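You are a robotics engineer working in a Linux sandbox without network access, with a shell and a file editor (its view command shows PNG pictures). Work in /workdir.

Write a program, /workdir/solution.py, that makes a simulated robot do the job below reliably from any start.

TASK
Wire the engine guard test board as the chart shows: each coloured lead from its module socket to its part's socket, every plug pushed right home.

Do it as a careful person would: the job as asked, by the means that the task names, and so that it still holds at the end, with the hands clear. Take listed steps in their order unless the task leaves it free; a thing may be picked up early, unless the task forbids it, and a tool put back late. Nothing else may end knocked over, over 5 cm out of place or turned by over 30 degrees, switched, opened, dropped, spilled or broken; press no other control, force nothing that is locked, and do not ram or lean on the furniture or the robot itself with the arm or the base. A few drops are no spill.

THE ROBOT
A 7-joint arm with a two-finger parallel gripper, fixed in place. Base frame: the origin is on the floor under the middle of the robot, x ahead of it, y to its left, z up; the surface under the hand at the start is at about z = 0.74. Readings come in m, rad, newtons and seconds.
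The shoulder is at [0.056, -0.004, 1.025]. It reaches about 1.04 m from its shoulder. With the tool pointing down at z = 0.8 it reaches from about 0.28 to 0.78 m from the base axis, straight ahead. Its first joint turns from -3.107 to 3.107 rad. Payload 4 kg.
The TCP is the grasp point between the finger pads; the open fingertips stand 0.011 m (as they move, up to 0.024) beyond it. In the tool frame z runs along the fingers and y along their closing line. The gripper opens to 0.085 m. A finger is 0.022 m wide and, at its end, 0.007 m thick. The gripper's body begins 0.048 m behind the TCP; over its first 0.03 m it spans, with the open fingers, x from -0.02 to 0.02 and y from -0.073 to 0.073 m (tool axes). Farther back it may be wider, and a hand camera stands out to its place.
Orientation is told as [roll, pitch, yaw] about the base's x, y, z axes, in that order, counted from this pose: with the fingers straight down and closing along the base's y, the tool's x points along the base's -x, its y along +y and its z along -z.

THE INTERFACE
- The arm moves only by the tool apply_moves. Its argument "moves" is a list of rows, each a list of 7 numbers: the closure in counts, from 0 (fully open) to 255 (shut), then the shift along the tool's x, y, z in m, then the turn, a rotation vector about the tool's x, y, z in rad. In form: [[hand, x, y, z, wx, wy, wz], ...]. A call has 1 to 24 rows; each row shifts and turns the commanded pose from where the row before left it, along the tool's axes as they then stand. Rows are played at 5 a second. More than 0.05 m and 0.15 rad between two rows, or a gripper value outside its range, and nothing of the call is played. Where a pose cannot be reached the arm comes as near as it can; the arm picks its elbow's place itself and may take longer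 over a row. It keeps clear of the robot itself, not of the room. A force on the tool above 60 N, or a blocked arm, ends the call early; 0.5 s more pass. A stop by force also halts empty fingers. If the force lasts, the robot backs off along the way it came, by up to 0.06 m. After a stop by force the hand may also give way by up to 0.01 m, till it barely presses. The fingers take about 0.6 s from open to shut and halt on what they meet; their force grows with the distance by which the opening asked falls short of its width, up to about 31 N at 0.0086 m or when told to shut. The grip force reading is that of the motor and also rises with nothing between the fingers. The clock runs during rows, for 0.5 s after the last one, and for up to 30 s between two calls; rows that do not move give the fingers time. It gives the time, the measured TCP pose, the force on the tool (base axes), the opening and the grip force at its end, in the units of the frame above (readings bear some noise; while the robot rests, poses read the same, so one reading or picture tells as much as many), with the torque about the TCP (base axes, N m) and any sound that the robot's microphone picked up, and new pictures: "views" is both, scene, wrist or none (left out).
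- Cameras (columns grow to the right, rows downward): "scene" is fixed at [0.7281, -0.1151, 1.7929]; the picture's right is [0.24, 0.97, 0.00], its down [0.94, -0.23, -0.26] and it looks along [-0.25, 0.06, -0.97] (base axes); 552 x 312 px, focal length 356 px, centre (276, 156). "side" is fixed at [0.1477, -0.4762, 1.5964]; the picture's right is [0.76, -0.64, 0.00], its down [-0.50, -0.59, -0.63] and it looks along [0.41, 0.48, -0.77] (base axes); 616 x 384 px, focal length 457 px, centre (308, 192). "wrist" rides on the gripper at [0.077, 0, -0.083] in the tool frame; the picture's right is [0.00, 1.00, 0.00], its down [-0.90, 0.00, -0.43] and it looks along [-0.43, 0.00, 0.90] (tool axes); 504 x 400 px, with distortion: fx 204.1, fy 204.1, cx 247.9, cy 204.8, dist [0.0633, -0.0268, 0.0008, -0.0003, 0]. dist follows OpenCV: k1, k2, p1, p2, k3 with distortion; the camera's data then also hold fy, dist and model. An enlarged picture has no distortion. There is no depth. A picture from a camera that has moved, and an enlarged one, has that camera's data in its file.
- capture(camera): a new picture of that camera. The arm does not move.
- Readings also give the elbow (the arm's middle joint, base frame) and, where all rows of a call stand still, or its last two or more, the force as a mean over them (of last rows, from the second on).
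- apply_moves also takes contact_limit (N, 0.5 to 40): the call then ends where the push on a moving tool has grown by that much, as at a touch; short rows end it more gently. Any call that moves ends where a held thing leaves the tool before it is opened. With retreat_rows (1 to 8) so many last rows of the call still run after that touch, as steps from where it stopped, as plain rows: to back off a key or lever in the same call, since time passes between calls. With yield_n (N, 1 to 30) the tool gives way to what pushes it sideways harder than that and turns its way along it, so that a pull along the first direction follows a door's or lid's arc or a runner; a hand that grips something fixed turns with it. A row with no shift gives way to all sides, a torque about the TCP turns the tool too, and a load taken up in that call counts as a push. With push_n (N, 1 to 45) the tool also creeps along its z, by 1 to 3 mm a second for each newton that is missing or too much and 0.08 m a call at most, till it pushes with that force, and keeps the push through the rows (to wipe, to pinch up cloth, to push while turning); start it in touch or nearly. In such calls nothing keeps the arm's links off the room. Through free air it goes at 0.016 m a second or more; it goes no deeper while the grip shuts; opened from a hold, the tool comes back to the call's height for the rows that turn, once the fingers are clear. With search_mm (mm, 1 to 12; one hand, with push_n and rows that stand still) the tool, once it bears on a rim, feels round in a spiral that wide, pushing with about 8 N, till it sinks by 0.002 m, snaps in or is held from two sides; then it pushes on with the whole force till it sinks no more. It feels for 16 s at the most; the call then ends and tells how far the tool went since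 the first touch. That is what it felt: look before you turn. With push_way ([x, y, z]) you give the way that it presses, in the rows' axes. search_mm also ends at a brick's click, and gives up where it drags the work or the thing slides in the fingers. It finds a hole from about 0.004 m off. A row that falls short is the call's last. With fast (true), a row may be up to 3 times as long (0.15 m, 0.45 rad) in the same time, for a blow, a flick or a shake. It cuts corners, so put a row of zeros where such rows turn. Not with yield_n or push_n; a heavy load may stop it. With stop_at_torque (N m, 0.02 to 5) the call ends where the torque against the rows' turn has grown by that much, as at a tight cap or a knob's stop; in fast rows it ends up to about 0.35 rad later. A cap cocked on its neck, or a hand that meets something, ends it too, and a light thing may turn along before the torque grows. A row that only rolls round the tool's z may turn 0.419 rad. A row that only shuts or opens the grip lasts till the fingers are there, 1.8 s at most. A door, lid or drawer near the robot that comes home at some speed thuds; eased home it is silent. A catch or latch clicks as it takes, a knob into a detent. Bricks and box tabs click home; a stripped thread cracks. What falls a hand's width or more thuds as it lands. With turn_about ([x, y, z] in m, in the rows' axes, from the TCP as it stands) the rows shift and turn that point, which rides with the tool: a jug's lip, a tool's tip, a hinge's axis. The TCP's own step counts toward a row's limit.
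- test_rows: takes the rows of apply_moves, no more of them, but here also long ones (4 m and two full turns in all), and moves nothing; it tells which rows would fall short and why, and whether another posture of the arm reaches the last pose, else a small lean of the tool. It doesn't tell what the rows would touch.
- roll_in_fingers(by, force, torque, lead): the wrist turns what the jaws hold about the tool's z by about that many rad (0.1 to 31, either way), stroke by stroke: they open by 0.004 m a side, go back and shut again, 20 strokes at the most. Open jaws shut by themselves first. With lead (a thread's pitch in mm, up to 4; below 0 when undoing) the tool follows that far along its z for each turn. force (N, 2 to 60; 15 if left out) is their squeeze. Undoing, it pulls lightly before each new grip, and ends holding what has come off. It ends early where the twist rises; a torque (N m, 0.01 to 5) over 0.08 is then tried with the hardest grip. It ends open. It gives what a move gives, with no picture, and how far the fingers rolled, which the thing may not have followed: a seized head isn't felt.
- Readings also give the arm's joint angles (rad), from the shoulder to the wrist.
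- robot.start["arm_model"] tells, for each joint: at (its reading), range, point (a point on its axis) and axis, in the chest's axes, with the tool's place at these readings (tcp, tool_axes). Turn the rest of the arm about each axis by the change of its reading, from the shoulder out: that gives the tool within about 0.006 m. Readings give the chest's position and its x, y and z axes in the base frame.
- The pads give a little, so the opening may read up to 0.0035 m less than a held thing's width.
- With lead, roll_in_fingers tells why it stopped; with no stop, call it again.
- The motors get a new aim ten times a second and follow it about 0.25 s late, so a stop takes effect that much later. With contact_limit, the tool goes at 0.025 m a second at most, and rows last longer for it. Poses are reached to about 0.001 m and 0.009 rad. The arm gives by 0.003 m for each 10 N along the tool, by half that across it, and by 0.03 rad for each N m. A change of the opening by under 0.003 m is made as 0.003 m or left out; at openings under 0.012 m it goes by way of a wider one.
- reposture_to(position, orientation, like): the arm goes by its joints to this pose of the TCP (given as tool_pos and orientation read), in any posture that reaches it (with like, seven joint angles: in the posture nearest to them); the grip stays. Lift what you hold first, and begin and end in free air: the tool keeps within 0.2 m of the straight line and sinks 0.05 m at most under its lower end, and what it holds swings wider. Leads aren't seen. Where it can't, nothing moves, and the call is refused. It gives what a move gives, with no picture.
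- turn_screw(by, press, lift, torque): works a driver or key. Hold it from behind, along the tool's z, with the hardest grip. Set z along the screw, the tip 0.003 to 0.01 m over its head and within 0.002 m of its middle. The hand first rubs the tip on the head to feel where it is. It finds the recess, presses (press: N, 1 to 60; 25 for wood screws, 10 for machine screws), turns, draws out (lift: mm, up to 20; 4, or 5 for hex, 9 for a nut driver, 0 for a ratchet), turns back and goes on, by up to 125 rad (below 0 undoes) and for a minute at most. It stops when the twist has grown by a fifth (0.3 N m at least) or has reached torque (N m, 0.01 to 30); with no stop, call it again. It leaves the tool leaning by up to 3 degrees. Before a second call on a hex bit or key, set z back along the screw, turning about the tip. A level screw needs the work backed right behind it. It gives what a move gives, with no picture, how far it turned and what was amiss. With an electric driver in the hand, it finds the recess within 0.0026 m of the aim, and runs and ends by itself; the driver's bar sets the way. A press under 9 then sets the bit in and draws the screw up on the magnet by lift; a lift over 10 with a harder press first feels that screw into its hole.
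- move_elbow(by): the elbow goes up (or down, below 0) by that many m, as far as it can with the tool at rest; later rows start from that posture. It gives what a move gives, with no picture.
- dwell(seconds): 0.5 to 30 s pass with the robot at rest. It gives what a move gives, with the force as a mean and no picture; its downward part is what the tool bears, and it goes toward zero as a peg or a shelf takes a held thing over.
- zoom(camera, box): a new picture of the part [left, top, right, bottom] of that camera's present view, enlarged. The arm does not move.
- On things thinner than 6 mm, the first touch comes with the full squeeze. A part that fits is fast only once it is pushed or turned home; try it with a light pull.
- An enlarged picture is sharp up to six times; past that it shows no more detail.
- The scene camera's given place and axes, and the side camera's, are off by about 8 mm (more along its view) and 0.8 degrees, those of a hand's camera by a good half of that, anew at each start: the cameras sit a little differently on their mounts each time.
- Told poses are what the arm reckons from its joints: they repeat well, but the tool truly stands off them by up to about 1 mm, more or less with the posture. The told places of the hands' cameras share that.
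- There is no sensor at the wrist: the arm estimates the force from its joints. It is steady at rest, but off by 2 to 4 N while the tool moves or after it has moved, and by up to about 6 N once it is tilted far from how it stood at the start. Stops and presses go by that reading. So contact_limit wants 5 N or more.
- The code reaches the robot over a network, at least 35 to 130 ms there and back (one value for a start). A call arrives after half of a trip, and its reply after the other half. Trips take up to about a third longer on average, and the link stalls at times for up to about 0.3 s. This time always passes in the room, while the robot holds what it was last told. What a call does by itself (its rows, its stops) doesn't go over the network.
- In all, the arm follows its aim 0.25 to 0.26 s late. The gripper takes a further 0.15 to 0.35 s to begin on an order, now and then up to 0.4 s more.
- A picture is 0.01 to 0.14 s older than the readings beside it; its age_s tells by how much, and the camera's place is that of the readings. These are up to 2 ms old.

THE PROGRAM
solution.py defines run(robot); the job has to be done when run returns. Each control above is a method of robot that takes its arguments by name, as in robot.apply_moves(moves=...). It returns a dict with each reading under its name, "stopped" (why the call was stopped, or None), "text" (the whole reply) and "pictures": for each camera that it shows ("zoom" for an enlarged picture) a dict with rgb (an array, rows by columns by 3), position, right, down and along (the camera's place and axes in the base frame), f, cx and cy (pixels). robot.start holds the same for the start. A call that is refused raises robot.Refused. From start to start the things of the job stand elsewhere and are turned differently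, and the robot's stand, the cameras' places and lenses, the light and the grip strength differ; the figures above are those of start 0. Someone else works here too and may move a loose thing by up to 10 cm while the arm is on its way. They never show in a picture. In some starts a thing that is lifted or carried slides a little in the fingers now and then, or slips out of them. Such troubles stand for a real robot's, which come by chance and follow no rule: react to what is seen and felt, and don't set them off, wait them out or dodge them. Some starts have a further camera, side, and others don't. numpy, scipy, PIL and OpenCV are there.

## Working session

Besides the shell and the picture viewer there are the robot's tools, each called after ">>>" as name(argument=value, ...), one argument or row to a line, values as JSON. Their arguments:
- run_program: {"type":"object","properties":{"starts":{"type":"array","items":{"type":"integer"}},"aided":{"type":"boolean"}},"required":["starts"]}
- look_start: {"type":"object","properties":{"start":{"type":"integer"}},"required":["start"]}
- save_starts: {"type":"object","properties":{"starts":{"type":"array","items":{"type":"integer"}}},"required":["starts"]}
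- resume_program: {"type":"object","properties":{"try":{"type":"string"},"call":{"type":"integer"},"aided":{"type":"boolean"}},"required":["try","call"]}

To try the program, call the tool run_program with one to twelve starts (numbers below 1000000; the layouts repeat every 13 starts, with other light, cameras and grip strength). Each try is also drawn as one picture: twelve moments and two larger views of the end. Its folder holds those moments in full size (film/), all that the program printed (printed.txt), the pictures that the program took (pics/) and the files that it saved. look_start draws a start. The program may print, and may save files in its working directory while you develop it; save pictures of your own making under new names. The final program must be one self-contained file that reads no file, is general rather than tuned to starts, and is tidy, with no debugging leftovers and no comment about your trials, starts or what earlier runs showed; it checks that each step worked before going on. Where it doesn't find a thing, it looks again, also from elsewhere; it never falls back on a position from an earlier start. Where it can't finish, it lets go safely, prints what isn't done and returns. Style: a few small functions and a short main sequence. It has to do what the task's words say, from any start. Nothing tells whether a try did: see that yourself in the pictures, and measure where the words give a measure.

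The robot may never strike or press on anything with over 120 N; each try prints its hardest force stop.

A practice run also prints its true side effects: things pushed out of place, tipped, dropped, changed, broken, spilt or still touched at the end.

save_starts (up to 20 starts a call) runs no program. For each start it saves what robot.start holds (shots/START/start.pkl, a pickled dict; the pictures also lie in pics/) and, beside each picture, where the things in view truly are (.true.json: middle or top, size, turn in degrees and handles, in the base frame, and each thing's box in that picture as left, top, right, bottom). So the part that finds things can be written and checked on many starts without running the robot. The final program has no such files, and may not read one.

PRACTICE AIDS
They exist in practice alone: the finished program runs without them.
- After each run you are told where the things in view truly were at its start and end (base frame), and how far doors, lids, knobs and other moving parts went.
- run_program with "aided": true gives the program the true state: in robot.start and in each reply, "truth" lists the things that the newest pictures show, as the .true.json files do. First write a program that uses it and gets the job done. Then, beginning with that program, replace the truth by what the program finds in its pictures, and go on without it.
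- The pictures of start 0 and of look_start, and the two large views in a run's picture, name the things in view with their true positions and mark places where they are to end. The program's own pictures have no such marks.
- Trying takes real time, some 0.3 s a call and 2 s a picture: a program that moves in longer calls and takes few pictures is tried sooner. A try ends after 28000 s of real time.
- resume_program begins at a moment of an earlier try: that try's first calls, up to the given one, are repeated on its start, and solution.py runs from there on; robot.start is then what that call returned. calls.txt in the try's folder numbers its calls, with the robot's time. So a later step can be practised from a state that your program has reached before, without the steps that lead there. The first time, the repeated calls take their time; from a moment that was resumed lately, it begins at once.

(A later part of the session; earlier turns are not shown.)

```bash
cd /workdir && sed -n 1,480p solution.py
```

```text
"""Wires the engine guard test board as its chart shows."""
import contextlib
import functools
import itertools
from collections import namedtuple

import cv2
import numpy as np
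from scipy.cluster.hierarchy import fclusterdata
from scipy.optimize import least_squares
from scipy.sparse.csgraph import dijkstra
from scipy.spatial.transform import Rotation

UP = np.array([0.0, 0.0, 1.0])
TOOL_DOWN = np.diag([-1.0, 1.0, -1.0])
SHOULDER = np.array([0.056, -0.004, 1.025])
UPPER_ARM, FOREARM, HAND_LENGTH = 0.421, 0.314, 0.310
TABLE_Z = 0.74
WIDE_OPEN = 0.085

# The board's frame: origin on its top, between the racks; x towards the chart, y to the left.
BOARD_HEIGHT = 0.03
SOCKETS = np.array([[x, (2.5 - i) * pitch, 0.0] for x, pitch in ((0.015, 0.046), (-0.06, 0.056)) for i in range(6)])
MODULE_SOCKETS, PART_SOCKETS = range(6), range(6, 12)
RING_RADIUS = 0.0081
RACK_HOLES = np.array([[0.042 * (i - 2.5), y, -0.005] for y in (0.232, -0.232) for i in range(6)])
# Fixed things as (low corner, high corner, the lead colours that they could be mistaken for).
FIXTURES = [((-0.13, -0.18, -0.03), (0.09, 0.18, 0.0), "white"),
            ((0.051, -0.042, 0.0), (0.08, 0.042, 0.016), "black"),
            ((-0.126, 0.217, -0.03), (0.126, 0.247, -0.005), ""),
            ((-0.126, -0.247, -0.03), (0.126, -0.217, -0.005), "")]
FIXTURES += [((-0.108 - r, y - r, 0.0), (-0.108 + r, y + r, h), alike) for y, r, h, alike in (
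    (0.14, 0.011, 0.03, "red yellow"), (0.084, 0.015, 0.018, "red yellow"), (0.028, 0.013, 0.026, "green white black"),
    (-0.028, 0.014, 0.024, "black white"), (-0.084, 0.009, 0.018, "red"), (-0.14, 0.009, 0.018, "black"))]
FIXTURES += [((x - 0.012, y - 0.011, -0.03), (x + 0.012, y + 0.011, -0.027), "white black")
             for x in (-0.1, 0.06) for y in (0.191, -0.191)]
TABLE = ((-0.42, -0.51, -0.1), (0.37, 0.6, -BOARD_HEIGHT), "")
SURROUNDINGS = [((-0.7, -0.7, 0), (0.7, -0.5, 1.0), ""), ((0.36, -0.7, 0), (0.7, 0.7, 1.0), ""),
                ((0.0, 0.44, 0), (0.7, 0.7, 0.01), "")]
SHELF = (0.11, 0.61)
MAP_HALF = 0.7
# The views for measuring the board, as (the tool's lean, its spin, a shift along the board).
BOARD_VIEWS = (((0, 0), 0, 0.13), ((0, 0), 0, -0.13), ((0, -0.2), 1.5, -0.06), ((0.45, -0.2), 1.5, 0),
               ((0, -0.6), 2.3, 0), ((0, -0.45), 0, 0), ((0, -0.2), -1.5, 0.06), ((-0.45, -0.2), -1.5, 0))
# The middles of the pictures that cover the table.
BOARD_TILE = (0.0, 0.0)
TILES = ((-0.25, 0.0), (-0.22, 0.28), (0.07, 0.28), BOARD_TILE, (0.07, -0.28), (-0.22, -0.28))

# The chart's frame: origin amid its dots; x up the sheet, y to the left, z out of the sheet.
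CHART_DOTS = np.array([[x, (2.5 - i) * pitch, 0.0]
                       for x, pitch in ((0.0615, 0.0575), (-0.0615, 0.0655)) for i in range(6)])
CHART_SHEET = ((-0.146, -0.203, -0.004), (0.168, 0.203, 0.0), "yellow green white red blue black")

# A plug's frame: origin where the pin leaves the body; z along the pin, x along the cord's sleeve.
PLUG_RADIUS, PLUG_LENGTH, PIN_LENGTH = 0.007, 0.028, 0.018
SLEEVE_Z, SLEEVE_RADIUS, SLEEVE_END = -0.008, 0.003, 0.017
PLUG_MIDDLE = np.array([0.0, 0.0, -PLUG_LENGTH / 2])
PIN_TIP = np.array([0.0, 0.0, PIN_LENGTH])
PLUG_GRIP, CORD_GRIP, SLEEVE_GRIP = (0.0122, 0.0148), (0.001, 0.006), (0.001, 0.0075)
SLANTS = (0, 18, -18, 34, -34, 38, -38, 45, -45, 55, -55, 70, -70, 90, -90, 110, -110)
RELEASE_OPENING, HOVER = 0.024, 0.1
FEELING = 0.001 * np.array([(0, 0), (2.5, 0), (-2.5, 0), (0, 2.5), (0, -2.5), (0, 0), (5, 0), (-5, 0),
                            (2.5, 2.5), (-2.5, -2.5), (2.5, -2.5), (-2.5, 2.5), (7.5, 0), (-7.5, 0)])
MOST_STEPS, LAY_COST, UNWINDING = 70, 34, 4.0

COLOURS = ("yellow", "green", "white", "red", "blue", "black")
HUES = {"yellow": (39.5, 65, 0.56), "green": (85, 170, 0.24), "red": (-25, 17, 0.48), "blue": (205, 245, 0.32)}


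def unit(v):
    return v / np.maximum(np.linalg.norm(v, axis=-1, keepdims=True), 1e-12)


def turn(vector):
    return Rotation.from_rotvec(vector).as_matrix()


def wrapped(angle):
    return (angle + np.pi) % (2 * np.pi) - np.pi


def heading(v):
    return np.arctan2(v[1], v[0])


def level(angle):
    return np.array([np.cos(angle), np.sin(angle), 0.0])


class Frame(namedtuple("Frame", "at axes")):
    """A place with its axes as columns."""

    def point(self, local):
        return self.at + np.asarray(local) @ self.axes.T

    def local(self, points):
        return (np.asarray(points) - self.at) @ self.axes

    def times(self, inner):
        return Frame(self.point(inner.at), self.axes @ inner.axes)

    def inverse(self):
        return Frame(-self.at @ self.axes, self.axes.T)

    def moved(self, shift):
        return Frame(self.at + shift, self.axes)

    def nudged(self, change):
        """Shifted by change[:3] and turned by change[3:], along its own axes."""
        return Frame(self.point(change[:3]), self.axes @ turn(change[3:]))

    def change_to(self, other):
        return np.r_[self.local(other.at), Rotation.from_matrix(self.axes.T @ other.axes).as_rotvec()]


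CHART_PLACE = Frame(np.array([0.22, 0.0, 0.096]), turn([0.0, -np.radians(60), 0.0]))


class Box(namedtuple("Box", "frame low high alike", defaults=[""])):
    """A block between two corners in a frame."""

    def distance(self, points):
        local = self.frame.local(points)
        beyond = np.maximum(self.low - local, local - self.high)
        return np.linalg.norm(np.maximum(beyond, 0), axis=-1) + np.minimum(beyond.max(-1), 0)

    def hit(self, eye, rays, margin=0.0):
        """How far each ray goes till it meets the block."""
        start, slope = self.frame.local(eye), 1 / (rays @ self.frame.axes + 1e-12)
        one, other = (self.low - start - margin) * slope, (self.high - start + margin) * slope
        enter, leave = np.minimum(one, other).max(-1), np.maximum(one, other).min(-1)
        return np.where((enter < leave) & (enter > 0), enter, np.inf)


def fingertip(width):
    """How far the fingertips stand beyond the TCP at this opening."""
    return np.sqrt(0.057 ** 2 - (width / 2 - 0.005) ** 2) - 0.033


def hand_boxes(tool, width):
    """The fingers, then the rest of the hand and the wrist."""
    tip, y = fingertip(width), width / 2
    finger = [((-0.011, y, tip - 0.008), (0.011, y + 0.008, tip)),
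              ((-0.011, y, tip - 0.038), (0.011, y + 0.014, tip - 0.008)),
              ((-0.014, y - 0.002, tip - 0.05), (0.014, y + 0.03, tip - 0.038))]
    finger += [((a[0], -b[1], a[2]), (b[0], -a[1], b[2])) for a, b in finger]
    rest = [((-0.02, -0.06 - y / 3, -0.085), (0.02, 0.06 + y / 3, tip - 0.055)),
            ((-0.04, -0.04, -0.15), (0.04, 0.04, -0.088)), ((-0.056, -0.02, -0.12), (-0.036, 0.02, -0.078)),
            ((0.062, -0.015, -0.108), (0.094, 0.015, -0.078)), ((0.035, -0.045, -0.168), (0.08, 0.045, -0.138)),
            ((-0.046, -0.046, -0.36), (0.046, 0.046, -0.15))]
    return [Box(tool, low, high) for low, high in finger + rest]


@functools.lru_cache
def hand_points(width):
    """Points on the fingers, and on the rest of the hand with a margin round it, in the tool's frame."""
    clouds = []
    for index, box in enumerate(hand_boxes(None, width)):
        margin, pitch = (0.0, 0.004) if index < 6 else (0.004, 0.012)
        low, high = np.array(box.low) - margin, np.array(box.high) + margin
        ticks = [np.linspace(a, b, int(np.ceil((b - a) / pitch)) + 1) for a, b in zip(low, high)]
        grid = np.stack(np.meshgrid(*ticks), -1).reshape(-1, 3)
        clouds.append(grid[(np.isclose(grid, low) | np.isclose(grid, high)).any(1)])
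    return np.concatenate(clouds[:6]), np.concatenate(clouds[6:])


# ---------------------------------------------------------------- the arm

def tool_axes(lean, spin):
    """Tool axes for a lean (level rotation vector) and a spin (0: the camera stands on the far side)."""
    return turn([lean[0], lean[1], 0.0]) @ turn(UP * (spin + np.pi)) @ TOOL_DOWN


def tilted(way, lean):
    """Tool axes with the camera on the side `way` and the fingers pointing that way by `lean`."""
    return tool_axes(-lean * level(way + np.pi / 2), way)


PARKED = Frame(np.array([0.53, 0.0, 1.03]), tilted(0.0, 0.6))


def lean_and_spin(pose):
    """The inverse of tool_axes, with the spin on the side that the last joint can reach."""
    z = pose.axes[:, 2]
    lean = unit(np.cross(-UP, z)) * np.arccos(np.clip(-z[2], -1, 1))
    bearing = heading(pose.at - HAND_LENGTH * z - SHOULDER * [0, 1, 1])
    return lean[:2], bearing + wrapped(heading(turn(-lean) @ pose.axes[:, 0]) - bearing)


def posture(pose):
    """Joint angles with the elbow straight up, and the room left to the arm's limits (below 0: out of reach)."""
    wrist = pose.at - HAND_LENGTH * pose.axes[:, 2] - SHOULDER
    reach = np.linalg.norm(wrist)
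    bend = np.arccos(np.clip((reach ** 2 - UPPER_ARM ** 2 - FOREARM ** 2) / (2 * UPPER_ARM * FOREARM), -1, 1))
    raised = np.arccos(wrist[2] / reach) - np.arctan2(FOREARM * np.sin(bend), UPPER_ARM + FOREARM * np.cos(bend))
    hand = (turn(UP * heading(wrist)) @ turn([0, raised + bend, 0])).T @ pose.axes
    twist, fold = np.arctan2(hand[1, 2], hand[0, 2]), np.arccos(np.clip(hand[2, 2], -1, 1))
    room = min(10 * (0.715 - reach), 2.45 - bend, 1.97 - fold, 4 * wrist[0] - 0.2)
    return [heading(wrist), raised, 0.0, bend, twist, fold, np.arctan2(hand[2, 1], hand[2, 0])], room


def in_reach(pose):
    return posture(pose)[1] > 0 and abs(wrapped(lean_and_spin(pose)[1] - heading(pose.at))) < 2.75


def leaning_poses(point, local, spin):
    """Tool poses in reach that have their point `local` at `point`, leaning more and more towards the robot."""
    for lean in np.arange(0.0, 1.2, 0.06):
        axes = tool_axes(-lean * level(heading(point) + np.pi / 2), spin)
        pose = Frame(point - axes @ local, axes)
        if posture(pose)[1] > 0.05:
            yield pose


def path(poses, step):
    """Poses on straight lines from each of these to the next, beginning and ending gently."""
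    between = []
    for start, end in zip(poses, poses[1:]):
        (lean0, spin0), (lean1, spin1) = lean_and_spin(start), lean_and_spin(end)
        swing = np.linalg.norm(lean1 - lean0) + abs(spin1 - spin0)
        count = int(np.ceil(max(np.linalg.norm(end.at - start.at) / step, swing / 0.14, 1e-3)))
        parts = np.cumsum(np.convolve(np.ones(count), np.ones(min(count, 3))))
        for t in parts / parts[-1]:
            axes = tool_axes(lean0 + t * (lean1 - lean0), spin0 + t * (spin1 - spin0))
            between.append(Frame(start.at + t * (end.at - start.at), axes))
    return between


class Arm:
    """The robot with its newest reading."""

    def __init__(self, robot):
        self.robot, self.reading, self.closure, self.heard = robot, robot.start, 0, set()
        self.lens = robot.start["pictures"]["wrist"]
        self.told_mount = self.pose.inverse().times(camera_frame(self.lens))
        self.aim, self.mount_error = self.pose, np.zeros(6)

    @property
    def pose(self):
        axes = Rotation.from_euler("xyz", self.reading["orientation"]).as_matrix() @ TOOL_DOWN
        return Frame(np.array(self.reading["tool_pos"]), axes)

    @property
    def width(self):
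        return self.reading["gripper_width"]

    @property
    def holding(self):
        return self.closure == 255 and self.width > CORD_GRIP[0]

    @property
    def force(self):
        return np.array(self.reading.get("mean force", self.reading["force"]))

    @property
    def mount(self):
        return self.told_mount.nudged(self.mount_error)

    def rows(self, poses):
        steps = [a.inverse().times(b) for a, b in zip([self.aim] + poses, poses)]
        return [[self.closure, *s.at.tolist(), *Rotation.from_matrix(s.axes).as_rotvec().tolist()] for s in steps]

    def play(self, poses, bearing=False, **options):
        """Moves through the poses; tells whether the last one was reached. The aim follows the readings,
        unless the tool is bearing on something."""
        while poses:
            poses = path([self.aim, poses[0]], 0.048)[:-1] + poses
            part, poses = poses[:24], poses[24:]
            self.reading = self.robot.apply_moves(moves=self.rows(part), **options)
            self.heard |= {sound for sound in ("snap", "pop") if sound in self.reading["text"]}
            if self.reading["stopped"] or "out of reach" in self.reading["text"]:
                self.aim = self.pose
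                return False
            gap = part[-1].change_to(self.pose)
            self.aim = part[-1].nudged(gap * (0 if bearing else 0.4 if np.linalg.norm(gap[:3]) < 0.0015 else 1))
        return True

    def go(self, *goals, step=0.045, rest=1, **options):
        return self.play(path([self.aim, *goals], step) + [goals[-1]] * rest, **options)

    def can(self, goals):
        """Whether the arm could go through these poses from where it stands."""
        poses = path([self.aim, *goals], 0.045)
        some = [poses[i] for i in np.unique(np.linspace(0, len(poses) - 1, 24).round().astype(int))]
        try:
            return "would fall short" not in self.robot.test_rows(moves=self.rows(some))
        except self.robot.Refused:
            return False

    def stay(self, rows=2, **options):
        return self.play([self.aim] * rows, **options)

    def open_to(self, width):
        self.closure = int(np.clip(round(255 - 3000 * width), 0, 255))
        self.stay()

    def repose(self, pose):
        """Goes to the pose by its joints, elbow up."""
        angles = Rotation.from_matrix(pose.axes @ TOOL_DOWN).as_euler("xyz")
        with contextlib.suppress(self.robot.Refused):
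            self.reading = self.robot.reposture_to(position=pose.at.tolist(), orientation=angles.tolist(),
                                                   like=[float(q) for q in posture(pose)[0]])
        self.aim = self.pose

    def zoom(self, point, span):
        """An enlarged wrist picture, `span` wide round `point`."""
        x, y, z = self.pose.times(self.mount).local(point)
        rows, columns = self.lens["rgb"].shape[:2]
        bulge = 1 + self.lens["dist"][0] * min((x * x + y * y) / z ** 2, 1)
        middle = np.array([self.lens["cx"], self.lens["cy"]]) + self.lens["f"] * bulge * np.array([x, y]) / z
        size = np.array([1.0, rows / columns]) * np.clip(self.lens["f"] * span / z, columns / 6, columns * 0.6)
        corner = np.clip(middle - size / 2, 0, [columns, rows] - size)
        reply = self.robot.zoom(camera="wrist", box=[int(n) for n in (*corner, *(corner + size))])
        return View(reply["pictures"]["zoom"], self.mount_error, self.pose, self.width)

    def viewing_poses(self, point, eye, span):
        """Tool poses with the camera at `eye` and `span` round `point` in its sight."""
        for spin in (0.0, 1.3, -1.3, 2.2, -2.2):
            for pose in leaning_poses(eye, self.mount.at, spin):
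                x, y, z = pose.times(self.mount).local(point)
                if abs(x) + span / 2 < 1.15 * z and 0.4 * span - 0.95 * z < y < 0.2 * z:
                    yield pose


# ---------------------------------------------------------------- pictures

def camera_frame(picture):
    axes = np.column_stack([picture["right"], picture["down"], picture["along"]])
    return Frame(np.array(picture["position"]), Rotation.from_matrix(axes).as_matrix())


class View:
    """An enlarged wrist picture with the pose and opening of the hand that took it."""

    def __init__(self, picture, mount_error, tool, width):
        self.rgb, self.f = picture["rgb"], picture["f"]
        self.middle = np.array([picture["cx"], picture["cy"]]) - 0.5
        self.told, self.tool, self.width = camera_frame(picture), tool, width
        self.camera = self.told.nudged(mount_error)

    def project(self, points, camera=None):
        local = (camera or self.camera).local(points)
        return self.middle + self.f * local[..., :2] / np.maximum(local[..., 2:], 1e-3)

    def ray(self, pixels):
        slopes = (np.asarray(pixels) - self.middle) / self.f
        return unit(np.concatenate([slopes, np.ones_like(slopes[..., :1])], -1) @ self.camera.axes.T)

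    def sample(self, image, points, outside=0.0):
        """The image's values at an array (rows, ..., 3) of points in the room."""
        pixels = self.project(points).astype(np.float32).reshape(len(points), -1, 2)
        values = cv2.remap(image, pixels, None, cv2.INTER_LINEAR, borderValue=(outside,) * 3)
        return values.reshape(points.shape[:-1] + image.shape[2:])

    def ranges(self, boxes, margin=0.0):
        """For each pixel, how far off the nearest of the boxes is."""
        rows, columns = self.rgb.shape[:2]
        rays = self.ray(np.stack(np.meshgrid(np.arange(0.5, columns, 2), np.arange(0.5, rows, 2)), -1))
        nearest = np.min([np.full(rays.shape[:2], 9.0)] + [b.hit(self.camera.at, rays, margin) for b in boxes], 0)
        return cv2.resize(nearest.astype(np.float32), (columns, rows), interpolation=cv2.INTER_NEAREST)

    def balanced(self, grey):
        return cv2.GaussianBlur(self.rgb.astype(np.float32) / grey.astype(np.float32), (0, 0), 1)


def ramp(x, edge, width):
    return np.clip((x - edge) / width + 0.5, 0, 1)


def likeness(image, colour):
    """How much each pixel (0 to 1) looks like this lead colour; the board's grey is 1 in the image."""
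    hue, saturation, value = np.moveaxis(cv2.cvtColor(image, cv2.COLOR_RGB2HSV), -1, 0)
    if colour == "black":
        mirroring_wood = ramp(-value / (cv2.blur(value, (151, 151)) + 1e-3), -0.37, 0.1) * ramp(-abs(hue - 28), -20, 8)
        plain = ramp(-value, -0.56, 0.14) * ramp(-saturation * value / (value + 0.08), -0.18, 0.1)
        return np.maximum(plain, mirroring_wood)
    if colour == "white":
        return ramp(value, 0.53, 0.15) * ramp(-saturation, -0.235, 0.1)
    low, high, vivid = HUES[colour]
    hue = (hue + 60) % 360 - 60
    return ramp(hue, low, 4) * ramp(-hue, -high, 8) * ramp(saturation, vivid, 0.12) * ramp(value, 0.15, 0.1)


def thickness(mask):
    """For each pixel of a mask, the distance to its edge."""
    solid = cv2.morphologyEx((mask > 0.5).astype(np.uint8), cv2.MORPH_CLOSE, np.ones((3, 3), np.uint8))
    return cv2.distanceTransform(solid, cv2.DIST_L2, 5)


def plane_grid(middle, half, pitch):
    x, y = np.meshgrid(*[np.arange(-h, h, pitch) for h in half], indexing="ij")
    return middle + np.stack([x, y, 0 * x], -1)


# ---------------------------------------------------------------- the board

def find_rings(view, middle, half, pitch):
    """Centres of the socket rings, dark or glaring, on the level plane through `middle`."""
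    grid = plane_grid(middle, half, pitch)
    grey = view.sample(view.rgb.mean(2, dtype=np.float32), grid, np.nan)
    n = int(0.0105 / pitch)
    radius = np.hypot(*np.mgrid[-n:n + 1, -n:n + 1]) * pitch
    inked = np.maximum(0.0022 - radius, 0.0005 - abs(radius - RING_RADIUS))
    pattern = cv2.GaussianBlur(np.clip(inked / pitch + 0.5, 0, 1).astype(np.float32), (0, 0), 1)
    unseen = cv2.dilate(np.isnan(grey).astype(np.uint8), np.ones_like(pattern, np.uint8))[n:-n, n:-n]
    match = abs(cv2.matchTemplate(np.nan_to_num(grey), pattern, cv2.TM_CCOEFF_NORMED)) * (1 - unseen)
    peaks = (match == cv2.dilate(match, np.ones_like(pattern, np.uint8))) & (match > 0.55)
    rings = []
    for i, j in np.argwhere(peaks[1:-1, 1:-1]) + 1:
        fine = [(c - a) / (2 * (2 * b - a - c) + 1e-9) for a, b, c in (match[i - 1:i + 2, j], match[i, j - 1:j + 2])]
        rings.append(grid[i + n, j + n] + pitch * np.array([*fine, 0.0]))
    return np.array(rings).reshape(-1, 3)


def match_sockets(rings):
    """The board frame that puts the most sockets on these rings, or None. They may be a little out of scale."""
    best, most = None, 8.5
    for (a, b), (p, q) in itertools.product(itertools.combinations(rings, 2), itertools.permutations(SOCKETS, 2)):
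        scale = np.linalg.norm(b - a) / np.linalg.norm(q - p)
        if np.linalg.norm(q - p) > 0.12 and abs(scale - 1) < 0.12:
            axes = turn(UP * (heading(b - a) - heading(q - p)))
            board = Frame((a + b - scale * axes @ (p + q)) / 2, axes)
            gaps = np.linalg.norm(board.point(scale * SOCKETS)[:, None] - rings, axis=2).min(1)
            score = np.sum(np.clip(1.5 - gaps / 0.004, 0, 1))
            if score > most:
                best, most = board, score
    return best


def spot_board(arm):
    """The board's rough frame, from a search over the table."""
    for height, x, y in itertools.product((0.36, 0.28), (0.62, 0.72, 0.52), (-0.05, 0.1, -0.2)):
        middle = np.array([x, y, TABLE_Z + BOARD_HEIGHT])
        arm.go(next(arm.viewing_poses(middle, middle + [-0.03, 0.0, height], 1.3 * height), arm.aim), rest=2)
        board = match_sockets(find_rings(arm.zoom(middle, 1.3 * height), middle, (0.22, 0.28), 0.0007))
        if board:
            return board
    return None


def fit_board(arm, board):
    """Fits the board's frame and the wrist camera's mounting to the sockets, seen from all sides.
    Gives the frame, or None where the sockets don't bear it out, and the views."""
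    middle, views, rings = board.point(SOCKETS.mean(0)), [], []
    for lean, spin, aside in BOARD_VIEWS:
        axes, aim = tool_axes(lean, spin), middle + aside * board.axes[:, 1]
        arm.go(Frame(aim - axes @ (arm.mount.at + [-0.05, 0.0, 0.24]), axes), rest=3)
        views.append(arm.zoom((aim + middle) / 2, 0.3))
        rings += [(views[-1], views[-1].project(ring)) for ring in find_rings(views[-1], middle, (0.17, 0.17), 0.0004)]

    def placed(x):
        return board.nudged(np.r_[x[:3], 0.0, 0.0, x[3]])

    def offsets(x):
        sockets = placed(x).point(SOCKETS)
        return np.array([view.project(sockets, view.told.nudged(x[4:])) - pixel for view, pixel in rings])

    def misfit(x, sockets):
        return offsets(x)[np.arange(len(rings)), sockets].ravel()

    if len(rings) < 30:
        return None, views
    fit = np.zeros(10)
    for loss in ("soft_l1", "soft_l1", "cauchy"):
        nearest = np.linalg.norm(offsets(fit), axis=2).argmin(1)
        fit = least_squares(misfit, fit, args=[nearest], loss=loss, x_scale=0.01).x
    agreeing = np.linalg.norm(offsets(fit), axis=2) < 2.5
    if agreeing.sum() < 30 or agreeing.any(0).sum() < 10:
        return None, views
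    arm.mount_error = fit[4:]
    for view in views:
        view.camera = view.told.nudged(arm.mount_error)
    return placed(fit), views


class Ground(namedtuple("Ground", "board heights")):
    """A height map of what stands on the table, in the board's frame, in cells of a millimetre."""

    def cells(self, points):
        local = self.board.local(points)
```

>>> run_program(
  starts=[108,109,110,111,112,113,114,115,116,117,118,119],
)

```text
start 108: the program ran to its end; ended at 2398 s after 1358 calls; force stops 0; side effects: none; picture: runs/036_start108/film.png
truly, at the start (base frame, m): green test lead middle [0.526, 0.356, 0.752]; green test plug middle [0.505, 0.277, 0.77], turned 90.0 degrees; green test plug middle [0.547, 0.277, 0.77], turned 90.0 degrees; black test lead middle [0.638, 0.324, 0.756]; black test plug middle [0.589, 0.277, 0.77], turned 90.0 degrees; black test plug middle [0.648, 0.238, 0.748], turned 73.0 degrees; blue test lead middle [0.689, 0.367, 0.749]; blue test plug middle [0.673, 0.278, 0.77], turned 90.0 degrees; blue test plug middle [0.759, 0.309, 0.747], turned 116.0 degrees; yellow test lead middle [0.526, -0.276, 0.752]; yellow test plug middle [0.505, -0.197, 0.77], turned -90.0 degrees; yellow test plug middle [0.547, -0.197, 0.77], turned -90.0 degrees; red test lead middle [0.61, -0.276, 0.752]; red test plug middle [0.589, -0.197, 0.77], turned -90.0 degrees; red test plug middle [0.631, -0.197, 0.77], turned -90.0 degrees; white test lead middle [0.747, -0.156, 0.782]
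truly, at the end (base frame, m): green test lead middle [0.515, 0.079, 0.787]; green test plug middle [0.62, 0.109, 0.775], turned 178.0 degrees; green test plug middle [0.545, 0.07, 0.775], turned 156.0 degrees; black test lead middle [0.576, -0.076, 0.786]; black test plug middle [0.545, -0.102, 0.775], turned -156.0 degrees; black test plug middle [0.62, -0.075, 0.775], turned 180.0 degrees; blue test lead middle [0.514, -0.012, 0.79]; blue test plug middle [0.546, 0.01, 0.775], turned -149.0 degrees; blue test plug middle [0.62, -0.029, 0.775], turned 179.0 degrees; yellow test lead middle [0.538, 0.218, 0.785]; yellow test plug middle [0.62, 0.155, 0.775], turned -178.0 degrees; yellow test plug middle [0.545, 0.182, 0.775], turned 155.0 degrees; red test lead middle [0.511, -0.003, 0.775]; red test plug middle [0.546, -0.046, 0.775], turned -153.0 degrees; red test plug middle [0.62, 0.018, 0.775], turned 167.0 degrees; white test lead middle [0.525, 0.1, 0.788]

start 109: the program ran to its end; ended at 2779 s after 1591 calls; force stops 0; side effects: none; picture: runs/036_start109/film.png
truly, at the start (base frame, m): green test lead middle [0.575, 0.192, 0.754]; green test plug middle [0.534, 0.147, 0.746], turned -104.0 degrees; green test plug middle [0.647, 0.177, 0.77], turned 90.0 degrees; black test lead middle [0.71, 0.256, 0.752]; black test plug middle [0.689, 0.177, 0.77], turned 90.0 degrees; black test plug middle [0.731, 0.177, 0.77], turned 90.0 degrees; blue test lead middle [0.836, 0.183, 0.756]; blue test plug middle [0.79, 0.144, 0.747], turned -86.0 degrees; blue test plug middle [0.842, 0.223, 0.746], turned 123.0 degrees; yellow test lead middle [0.665, -0.307, 0.761]; yellow test plug middle [0.574, -0.307, 0.747], turned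 -9.0 degrees; yellow test plug middle [0.671, -0.261, 0.746], turned 78.0 degrees; red test lead middle [0.71, -0.376, 0.752]; red test plug middle [0.689, -0.297, 0.77], turned -90.0 degrees; red test plug middle [0.731, -0.297, 0.77], turned -90.0 degrees; white test lead middle [0.853, -0.367, 0.749]
truly, at the end (base frame, m): green test lead middle [0.634, 0.026, 0.776]; green test plug middle [0.72, 0.011, 0.775], turned 164.0 degrees; green test plug middle [0.645, -0.03, 0.775], turned 155.0 degrees; black test lead middle [0.612, -0.177, 0.787]; black test plug middle [0.645, -0.202, 0.775], turned -158.0 degrees; black test plug middle [0.72, -0.175, 0.775], turned 179.0 degrees; blue test lead middle [0.632, -0.088, 0.783]; blue test plug middle [0.721, -0.126, 0.775], turned 147.0 degrees; blue test plug middle [0.645, -0.09, 0.775], turned -156.0 degrees; yellow test lead middle [0.66, 0.1, 0.794]; yellow test plug middle [0.645, 0.082, 0.775], turned 158.0 degrees; yellow test plug middle [0.727, 0.06, 0.775], turned 65.0 degrees; red test lead middle [0.645, -0.093, 0.783]; red test plug middle [0.722, -0.079, 0.775], turned 129.0 degrees; red test plug middle [0.645, -0.146, 0.775], turned -158.0 degrees; white test lead middle [0.64, 0.035, 0.779]

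start 110: the program ran to its end; ended at 3318 s after 1872 calls; force stops 1, the hardest at 60 N; side effects: none; picture: runs/036_start110/film.png
truly, at the start (base frame, m): green test lead middle [0.398, -0.063, 0.748]; green test plug middle [0.331, -0.011, 0.746], turned -94.0 degrees; green test plug middle [0.404, 0.026, 0.747], turned -74.0 degrees; black test lead middle [0.61, 0.206, 0.752]; black test plug middle [0.589, 0.127, 0.77], turned 90.0 degrees; black test plug middle [0.631, 0.127, 0.77], turned 90.0 degrees; blue test lead middle [0.694, 0.206, 0.752]; blue test plug middle [0.673, 0.127, 0.77], turned 90.0 degrees; blue test plug middle [0.715, 0.127, 0.77], turned 90.0 degrees; yellow test lead middle [0.538, -0.379, 0.759]; yellow test plug middle [0.441, -0.358, 0.747], turned 17.0 degrees; yellow test plug middle [0.552, -0.307, 0.747], turned -102.0 degrees; red test lead middle [0.628, -0.372, 0.762]; red test plug middle [0.589, -0.347, 0.77], turned -90.0 degrees; red test plug middle [0.627, -0.311, 0.746], turned 81.0 degrees; white test lead middle [0.678, -0.368, 0.76]
truly, at the end (base frame, m): green test lead middle [0.517, -0.062, 0.791]; green test plug middle [0.545, -0.08, 0.775], turned 157.0 degrees; green test plug middle [0.62, -0.041, 0.775], turned -179.0 degrees; black test lead middle [0.559, -0.248, 0.789]; black test plug middle [0.545, -0.252, 0.775], turned -156.0 degrees; black test plug middle [0.629, -0.229, 0.775], turned -48.0 degrees; blue test lead middle [0.52, -0.199, 0.786]; blue test plug middle [0.62, -0.179, 0.775], turned -180.0 degrees; blue test plug middle [0.546, -0.14, 0.775], turned -157.0 degrees; yellow test lead middle [0.525, 0.05, 0.78]; yellow test plug middle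 [0.62, 0.005, 0.775], turned -180.0 degrees; yellow test plug middle [0.545, 0.032, 0.775], turned 157.0 degrees; red test lead middle [0.545, -0.158, 0.782]; red test plug middle [0.545, -0.196, 0.775], turned -158.0 degrees; red test plug middle [0.62, -0.133, 0.775], turned 179.0 degrees; white test lead middle [0.535, -0.018, 0.781]

start 111: the program ran to its end; ended at 3060 s after 1737 calls; force stops 0; side effects: none; picture: runs/036_start111/film.png
truly, at the start (base frame, m): green test lead middle [0.473, 0.246, 0.749]; green test plug middle [0.445, 0.189, 0.748], turned 174.0 degrees; green test plug middle [0.547, 0.177, 0.77], turned 90.0 degrees; black test lead middle [0.61, 0.256, 0.752]; black test plug middle [0.589, 0.177, 0.77], turned 90.0 degrees; black test plug middle [0.631, 0.177, 0.77], turned 90.0 degrees; blue test lead middle [0.71, 0.205, 0.755]; blue test plug middle [0.679, 0.135, 0.75], turned -124.0 degrees; blue test plug middle [0.775, 0.222, 0.746], turned 42.0 degrees; yellow test lead middle [0.543, -0.329, 0.758]; yellow test plug middle [0.505, -0.297, 0.77], turned -93.0 degrees; yellow test plug middle [0.535, -0.258, 0.749], turned 130.0 degrees; red test lead middle [0.611, -0.376, 0.752]; red test plug middle [0.589, -0.297, 0.77], turned -87.0 degrees; red test plug middle [0.631, -0.297, 0.77], turned -90.0 degrees; white test lead middle [0.714, -0.374, 0.75]
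truly, at the end (base frame, m): green test lead middle [0.528, 0.025, 0.791]; green test plug middle [0.62, 0.009, 0.775], turned -180.0 degrees; green test plug middle [0.545, -0.03, 0.775], turned 155.0 degrees; black test lead middle [0.522, -0.184, 0.787]; black test plug middle [0.545, -0.202, 0.775], turned -156.0 degrees; black test plug middle [0.62, -0.175, 0.775], turned 177.0 degrees; blue test lead middle [0.528, -0.143, 0.78]; blue test plug middle [0.546, -0.09, 0.775], turned -153.0 degrees; blue test plug middle [0.62, -0.13, 0.775], turned -171.0 degrees; yellow test lead middle [0.537, 0.063, 0.78]; yellow test plug middle [0.545, 0.082, 0.775], turned 158.0 degrees; yellow test plug middle [0.628, 0.059, 0.775], turned 50.0 degrees; red test lead middle [0.524, -0.133, 0.792]; red test plug middle [0.545, -0.146, 0.775], turned -159.0 degrees; red test plug middle [0.62, -0.083, 0.775], turned -179.0 degrees; white test lead middle [0.537, 0.033, 0.782]

start 112: the program ran to its end; ended at 2638 s after 1436 calls; force stops 0; side effects: none; picture: runs/036_start112/film.png
truly, at the start (base frame, m): green test lead middle [0.517, 0.25, 0.749]; green test plug middle [0.445, 0.205, 0.746], turned -23.0 degrees; green test plug middle [0.547, 0.177, 0.77], turned 90.0 degrees; black test lead middle [0.61, 0.256, 0.751]; black test plug middle [0.589, 0.177, 0.77], turned 90.0 degrees; black test plug middle [0.631, 0.177, 0.77], turned 90.0 degrees; blue test lead middle [0.67, 0.202, 0.762]; blue test plug middle [0.7, 0.138, 0.746], turned 74.0 degrees; blue test plug middle [0.755, 0.24, 0.747], turned -165.0 degrees; yellow test lead middle [0.447, -0.303, 0.749]; yellow test plug middle [0.408, -0.252, 0.746], turned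 108.0 degrees; yellow test plug middle [0.547, -0.297, 0.77], turned -90.0 degrees; red test lead middle [0.61, -0.376, 0.752]; red test plug middle [0.589, -0.297, 0.77], turned -90.0 degrees; red test plug middle [0.631, -0.297, 0.77], turned -90.0 degrees; white test lead middle [0.706, -0.308, 0.761]
truly, at the end (base frame, m): green test lead middle [0.529, 0.033, 0.781]; green test plug middle [0.62, 0.009, 0.775], turned -178.0 degrees; green test plug middle [0.545, -0.03, 0.775], turned 155.0 degrees; black test lead middle [0.53, -0.232, 0.785]; black test plug middle [0.62, -0.175, 0.775], turned -179.0 degrees; black test plug middle [0.545, -0.202, 0.775], turned -157.0 degrees; blue test lead middle [0.524, -0.097, 0.786]; blue test plug middle [0.545, -0.09, 0.775], turned -157.0 degrees; blue test plug middle [0.62, -0.129, 0.775], turned 180.0 degrees; yellow test lead middle [0.554, 0.122, 0.78]; yellow test plug middle [0.62, 0.055, 0.775], turned -180.0 degrees; yellow test plug middle [0.545, 0.082, 0.775], turned 158.0 degrees; red test lead middle [0.525, -0.131, 0.794]; red test plug middle [0.545, -0.146, 0.775], turned -157.0 degrees; red test plug middle [0.62, -0.083, 0.775], turned 179.0 degrees; white test lead middle [0.561, 0.014, 0.782]

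start 113: the program ran to its end; ended at 2756 s after 1557 calls; force stops 0; side effects: none; picture: runs/036_start113/film.png
truly, at the start (base frame, m): green test lead middle [0.477, 0.113, 0.777]; green test plug middle [0.426, 0.105, 0.746], turned -83.0 degrees; green test plug middle [0.549, 0.134, 0.746], turned 108.0 degrees; black test lead middle [0.597, 0.217, 0.761]; black test plug middle [0.608, 0.142, 0.747], turned 64.0 degrees; black test plug middle [0.631, 0.177, 0.77], turned 90.0 degrees; blue test lead middle [0.735, 0.155, 0.774]; blue test plug middle [0.669, 0.139, 0.752], turned 79.0 degrees; blue test plug middle [0.748, 0.254, 0.747], turned -85.0 degrees; yellow test lead middle [0.425, -0.216, 0.744]; yellow test plug middle [0.373, -0.232, 0.746], turned -136.0 degrees; yellow test plug middle [0.408, -0.157, 0.748], turned 75.0 degrees; red test lead middle [0.61, -0.376, 0.752]; red test plug middle [0.589, -0.297, 0.77], turned -90.0 degrees; red test plug middle [0.631, -0.297, 0.77], turned -90.0 degrees; white test lead middle [0.73, -0.324, 0.766]
truly, at the end (base frame, m): green test lead middle [0.525, -0.001, 0.801]; green test plug middle [0.62, 0.009, 0.775], turned 180.0 degrees; green test plug middle [0.545, -0.03, 0.775], turned 163.0 degrees; black test lead middle [0.526, -0.181, 0.797]; black test plug middle [0.62, -0.175, 0.775], turned 178.0 degrees; black test plug middle [0.545, -0.202, 0.775], turned -158.0 degrees; blue test lead middle [0.522, -0.127, 0.801]; blue test plug middle [0.62, -0.127, 0.775], turned 159.0 degrees; blue test plug middle [0.545, -0.09, 0.775], turned -160.0 degrees; yellow test lead middle [0.572, 0.034, 0.781]; yellow test plug middle [0.62, 0.055, 0.775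], turned 179.0 degrees; yellow test plug middle [0.545, 0.081, 0.775], turned 173.0 degrees; red test lead middle [0.527, -0.141, 0.791]; red test plug middle [0.545, -0.146, 0.775], turned -158.0 degrees; red test plug middle [0.62, -0.083, 0.775], turned 179.0 degrees; white test lead middle [0.572, 0.016, 0.788]

start 114: the program ran to its end; ended at 2223 s after 1295 calls; force stops 0; side effects: none; picture: runs/036_start114/film.png
truly, at the start (base frame, m): green test lead middle [0.587, 0.198, 0.749]; green test plug middle [0.553, 0.114, 0.747], turned 109.0 degrees; green test plug middle [0.647, 0.127, 0.77], turned 90.0 degrees; black test lead middle [0.745, 0.157, 0.762]; black test plug middle [0.689, 0.127, 0.77], turned 90.0 degrees; black test plug middle [0.743, 0.089, 0.747], turned -95.0 degrees; blue test lead middle [0.857, 0.183, 0.748]; blue test plug middle [0.773, 0.128, 0.77], turned 89.0 degrees; blue test plug middle [0.891, 0.141, 0.746], turned -38.0 degrees; yellow test lead middle [0.575, -0.416, 0.747]; yellow test plug middle [0.547, -0.382, 0.746], turned 142.0 degrees; yellow test plug middle [0.647, -0.347, 0.77], turned -90.0 degrees; red test lead middle [0.71, -0.426, 0.752]; red test plug middle [0.689, -0.347, 0.77], turned -90.0 degrees; red test plug middle [0.731, -0.347, 0.77], turned -90.0 degrees; white test lead middle [0.827, -0.413, 0.755]
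truly, at the end (base frame, m): green test lead middle [0.624, -0.021, 0.779]; green test plug middle [0.72, -0.041, 0.775], turned -180.0 degrees; green test plug middle [0.645, -0.08, 0.775], turned 156.0 degrees; black test lead middle [0.619, -0.249, 0.773]; black test plug middle [0.646, -0.252, 0.775], turned -153.0 degrees; black test plug middle [0.721, -0.222, 0.775], turned 146.0 degrees; blue test lead middle [0.621, -0.131, 0.78]; blue test plug middle [0.646, -0.14, 0.775], turned -154.0 degrees; blue test plug middle [0.72, -0.177, 0.775], turned 162.0 degrees; yellow test lead middle [0.642, 0.077, 0.779]; yellow test plug middle [0.72, 0.007, 0.775], turned 163.0 degrees; yellow test plug middle [0.645, 0.032, 0.775], turned 158.0 degrees; red test lead middle [0.611, -0.146, 0.784]; red test plug middle [0.72, -0.133, 0.775], turned 179.0 degrees; red test plug middle [0.646, -0.196, 0.775], turned -153.0 degrees; white test lead middle [0.637, -0.013, 0.781]

start 115: the program ran to its end; ended at 2490 s after 1417 calls; force stops 0; side effects: none; picture: runs/036_start115/film.png
truly, at the start (base frame, m): green test lead middle [0.441, 0.118, 0.756]; green test plug middle [0.382, 0.117, 0.747], turned 77.0 degrees; green test plug middle [0.402, 0.014, 0.747], turned 44.0 degrees; black test lead middle [0.644, 0.201, 0.763]; black test plug middle [0.589, 0.177, 0.77], turned 90.0 degrees; black test plug middle [0.641, 0.145, 0.747], turned -90.0 degrees; blue test lead middle [0.67, 0.278, 0.749]; blue test plug middle [0.673, 0.178, 0.77], turned 90.0 degrees; blue test plug middle [0.755, 0.257, 0.747], turned 124.0 degrees; yellow test lead middle [0.526, -0.376, 0.752]; yellow test plug middle [0.505, -0.297, 0.77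], turned -90.0 degrees; yellow test plug middle [0.547, -0.297, 0.77], turned -90.0 degrees; red test lead middle [0.61, -0.376, 0.751]; red test plug middle [0.589, -0.297, 0.77], turned -90.0 degrees; red test plug middle [0.631, -0.297, 0.77], turned -91.0 degrees; white test lead middle [0.644, -0.295, 0.768]
truly, at the end (base frame, m): green test lead middle [0.535, 0.036, 0.782]; green test plug middle [0.62, 0.009, 0.775], turned 180.0 degrees; green test plug middle [0.545, -0.03, 0.775], turned 155.0 degrees; black test lead middle [0.52, -0.188, 0.788]; black test plug middle [0.545, -0.202, 0.775], turned -156.0 degrees; black test plug middle [0.62, -0.175, 0.775], turned 179.0 degrees; blue test lead middle [0.518, -0.141, 0.787]; blue test plug middle [0.545, -0.09, 0.775], turned -156.0 degrees; blue test plug middle [0.62, -0.129, 0.775], turned -179.0 degrees; yellow test lead middle [0.526, 0.11, 0.791]; yellow test plug middle [0.62, 0.055, 0.775], turned 179.0 degrees; yellow test plug middle [0.545, 0.082, 0.775], turned 157.0 degrees; red test lead middle [0.534, -0.118, 0.788]; red test plug middle [0.62, -0.083, 0.775], turned -180.0 degrees; red test plug middle [0.545, -0.146, 0.775], turned -157.0 degrees; white test lead middle [0.527, -0.02, 0.783]

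start 116: the program ran to its end; ended at 2434 s after 1373 calls; force stops 0; side effects: none; picture: runs/036_start116/film.png
truly, at the start (base frame, m): green test lead middle [0.38, 0.16, 0.746]; green test plug middle [0.368, 0.083, 0.747], turned 136.0 degrees; green test plug middle [0.437, 0.092, 0.747], turned 74.0 degrees; black test lead middle [0.61, 0.206, 0.752]; black test plug middle [0.589, 0.127, 0.77], turned 90.0 degrees; black test plug middle [0.631, 0.127, 0.77], turned 90.0 degrees; blue test lead middle [0.669, 0.188, 0.759]; blue test plug middle [0.665, 0.107, 0.77], turned 24.0 degrees; blue test plug middle [0.757, 0.205, 0.747], turned -180.0 degrees; yellow test lead middle [0.468, -0.295, 0.757]; yellow test plug middle [0.412, -0.247, 0.747], turned -50.0 degrees; yellow test plug middle [0.46, -0.206, 0.746], turned -64.0 degrees; red test lead middle [0.588, -0.391, 0.754]; red test plug middle [0.561, -0.303, 0.748], turned -79.0 degrees; red test plug middle [0.631, -0.347, 0.77], turned -90.0 degrees; white test lead middle [0.694, -0.425, 0.752]
truly, at the end (base frame, m): green test lead middle [0.522, -0.023, 0.793]; green test plug middle [0.545, -0.08, 0.775], turned 160.0 degrees; green test plug middle [0.62, -0.041, 0.775], turned -178.0 degrees; black test lead middle [0.533, -0.286, 0.781]; black test plug middle [0.62, -0.225, 0.775], turned 179.0 degrees; black test plug middle [0.545, -0.252, 0.775], turned -159.0 degrees; blue test lead middle [0.53, -0.199, 0.791]; blue test plug middle [0.545, -0.14, 0.775], turned -157.0 degrees; blue test plug middle [0.62, -0.179, 0.775], turned -178.0 degrees; yellow test lead middle [0.546, 0.045, 0.783]; yellow test plug middle [0.545, 0.032, 0.775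], turned 156.0 degrees; yellow test plug middle [0.62, 0.005, 0.775], turned -177.0 degrees; red test lead middle [0.518, -0.162, 0.786]; red test plug middle [0.62, -0.133, 0.775], turned -178.0 degrees; red test plug middle [0.546, -0.196, 0.775], turned -154.0 degrees; white test lead middle [0.544, -0.013, 0.789]

start 117: the program ran to its end; ended at 2593 s after 1474 calls; force stops 0; side effects: none; picture: runs/036_start117/film.png
truly, at the start (base frame, m): green test lead middle [0.416, 0.11, 0.745]; green test plug middle [0.324, 0.171, 0.747], turned 17.0 degrees; green test plug middle [0.407, 0.061, 0.746], turned -127.0 degrees; black test lead middle [0.642, 0.21, 0.761]; black test plug middle [0.589, 0.177, 0.77], turned 90.0 degrees; black test plug middle [0.632, 0.145, 0.748], turned -84.0 degrees; blue test lead middle [0.694, 0.256, 0.752]; blue test plug middle [0.673, 0.177, 0.77], turned 90.0 degrees; blue test plug middle [0.715, 0.177, 0.77], turned 90.0 degrees; yellow test lead middle [0.526, -0.376, 0.752]; yellow test plug middle [0.505, -0.297, 0.77], turned -90.0 degrees; yellow test plug middle [0.547, -0.297, 0.77], turned -90.0 degrees; red test lead middle [0.597, -0.317, 0.765]; red test plug middle [0.589, -0.268, 0.769], turned 75.0 degrees; red test plug middle [0.631, -0.297, 0.77], turned -90.0 degrees; white test lead middle [0.715, -0.365, 0.751]
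truly, at the end (base frame, m): green test lead middle [0.522, 0.033, 0.787]; green test plug middle [0.545, -0.03, 0.775], turned 159.0 degrees; green test plug middle [0.62, 0.009, 0.775], turned 180.0 degrees; black test lead middle [0.543, -0.189, 0.785]; black test plug middle [0.545, -0.202, 0.775], turned -157.0 degrees; black test plug middle [0.62, -0.175, 0.775], turned 179.0 degrees; blue test lead middle [0.518, -0.14, 0.802]; blue test plug middle [0.62, -0.129, 0.775], turned 180.0 degrees; blue test plug middle [0.546, -0.09, 0.775], turned -157.0 degrees; yellow test lead middle [0.528, 0.11, 0.785]; yellow test plug middle [0.62, 0.055, 0.775], turned -179.0 degrees; yellow test plug middle [0.545, 0.082, 0.775], turned 159.0 degrees; red test lead middle [0.541, -0.14, 0.792]; red test plug middle [0.62, -0.083, 0.775], turned 179.0 degrees; red test plug middle [0.545, -0.146, 0.775], turned -158.0 degrees; white test lead middle [0.54, 0.036, 0.777]

start 118: the program ran to its end; ended at 2428 s after 1430 calls; force stops 0; side effects: none; picture: runs/036_start118/film.png
truly, at the start (base frame, m): green test lead middle [0.427, 0.249, 0.751]; green test plug middle [0.371, 0.213, 0.746], turned -48.0 degrees; green test plug middle [0.436, 0.191, 0.747], turned 98.0 degrees; black test lead middle [0.59, 0.282, 0.786]; black test plug middle [0.579, 0.232, 0.746], turned 90.0 degrees; black test plug middle [0.645, 0.233, 0.747], turned 87.0 degrees; blue test lead middle [0.714, 0.366, 0.749]; blue test plug middle [0.673, 0.277, 0.77], turned 90.0 degrees; blue test plug middle [0.756, 0.309, 0.747], turned 46.0 degrees; yellow test lead middle [0.486, -0.25, 0.748]; yellow test plug middle [0.422, -0.157, 0.747], turned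 -59.0 degrees; yellow test plug middle [0.547, -0.197, 0.77], turned -90.0 degrees; red test lead middle [0.632, -0.242, 0.762]; red test plug middle [0.589, -0.197, 0.77], turned -90.0 degrees; red test plug middle [0.645, -0.161, 0.747], turned -119.0 degrees; white test lead middle [0.694, -0.275, 0.752]
truly, at the end (base frame, m): green test lead middle [0.531, 0.075, 0.779]; green test plug middle [0.546, 0.072, 0.775], turned 135.0 degrees; green test plug middle [0.62, 0.109, 0.775], turned 180.0 degrees; black test lead middle [0.534, -0.078, 0.786]; black test plug middle [0.62, -0.075, 0.775], turned -179.0 degrees; black test plug middle [0.545, -0.101, 0.775], turned -163.0 degrees; blue test lead middle [0.523, 0.008, 0.792]; blue test plug middle [0.545, 0.01, 0.775], turned -159.0 degrees; blue test plug middle [0.62, -0.03, 0.775], turned -169.0 degrees; yellow test lead middle [0.531, 0.211, 0.786]; yellow test plug middle [0.62, 0.155, 0.775], turned -177.0 degrees; yellow test plug middle [0.545, 0.182, 0.775], turned 162.0 degrees; red test lead middle [0.544, -0.066, 0.786]; red test plug middle [0.545, -0.046, 0.775], turned -155.0 degrees; red test plug middle [0.62, 0.017, 0.775], turned 178.0 degrees; white test lead middle [0.518, 0.079, 0.781]

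start 119: the program ran to its end; ended at 2496 s after 1474 calls; force stops 0; side effects: none; picture: runs/036_start119/film.png
truly, at the start (base frame, m): green test lead middle [0.537, 0.253, 0.751]; green test plug middle [0.487, 0.187, 0.746], turned -35.0 degrees; green test plug middle [0.597, 0.227, 0.77], turned 90.0 degrees; black test lead middle [0.693, 0.255, 0.758]; black test plug middle [0.639, 0.227, 0.77], turned 90.0 degrees; black test plug middle [0.67, 0.189, 0.748], turned -75.0 degrees; blue test lead middle [0.702, 0.266, 0.759]; blue test plug middle [0.709, 0.184, 0.752], turned 93.0 degrees; blue test plug middle [0.765, 0.227, 0.77], turned 90.0 degrees; yellow test lead middle [0.514, -0.285, 0.752]; yellow test plug middle [0.433, -0.301, 0.747], turned -34.0 degrees; yellow test plug middle [0.491, -0.194, 0.746], turned -106.0 degrees; red test lead middle [0.66, -0.326, 0.752]; red test plug middle [0.639, -0.247, 0.77], turned -90.0 degrees; red test plug middle [0.681, -0.247, 0.77], turned -90.0 degrees; white test lead middle [0.771, -0.306, 0.754]
truly, at the end (base frame, m): green test lead middle [0.583, 0.075, 0.776]; green test plug middle [0.67, 0.059, 0.775], turned -179.0 degrees; green test plug middle [0.595, 0.02, 0.775], turned 160.0 degrees; black test lead middle [0.569, -0.135, 0.776]; black test plug middle [0.596, -0.152, 0.775], turned -153.0 degrees; black test plug middle [0.67, -0.123, 0.775], turned 166.0 degrees; blue test lead middle [0.597, -0.073, 0.811]; blue test plug middle [0.67, -0.079, 0.775], turned -179.0 degrees; blue test plug middle [0.595, -0.04, 0.775], turned -159.0 degrees; yellow test lead middle [0.609, 0.175, 0.786]; yellow test plug middle [0.67, 0.105, 0.775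], turned 179.0 degrees; yellow test plug middle [0.596, 0.134, 0.775], turned 139.0 degrees; red test lead middle [0.592, -0.055, 0.786]; red test plug middle [0.67, -0.034, 0.775], turned -169.0 degrees; red test plug middle [0.596, -0.096, 0.775], turned -153.0 degrees; white test lead middle [0.587, 0.086, 0.778]
```

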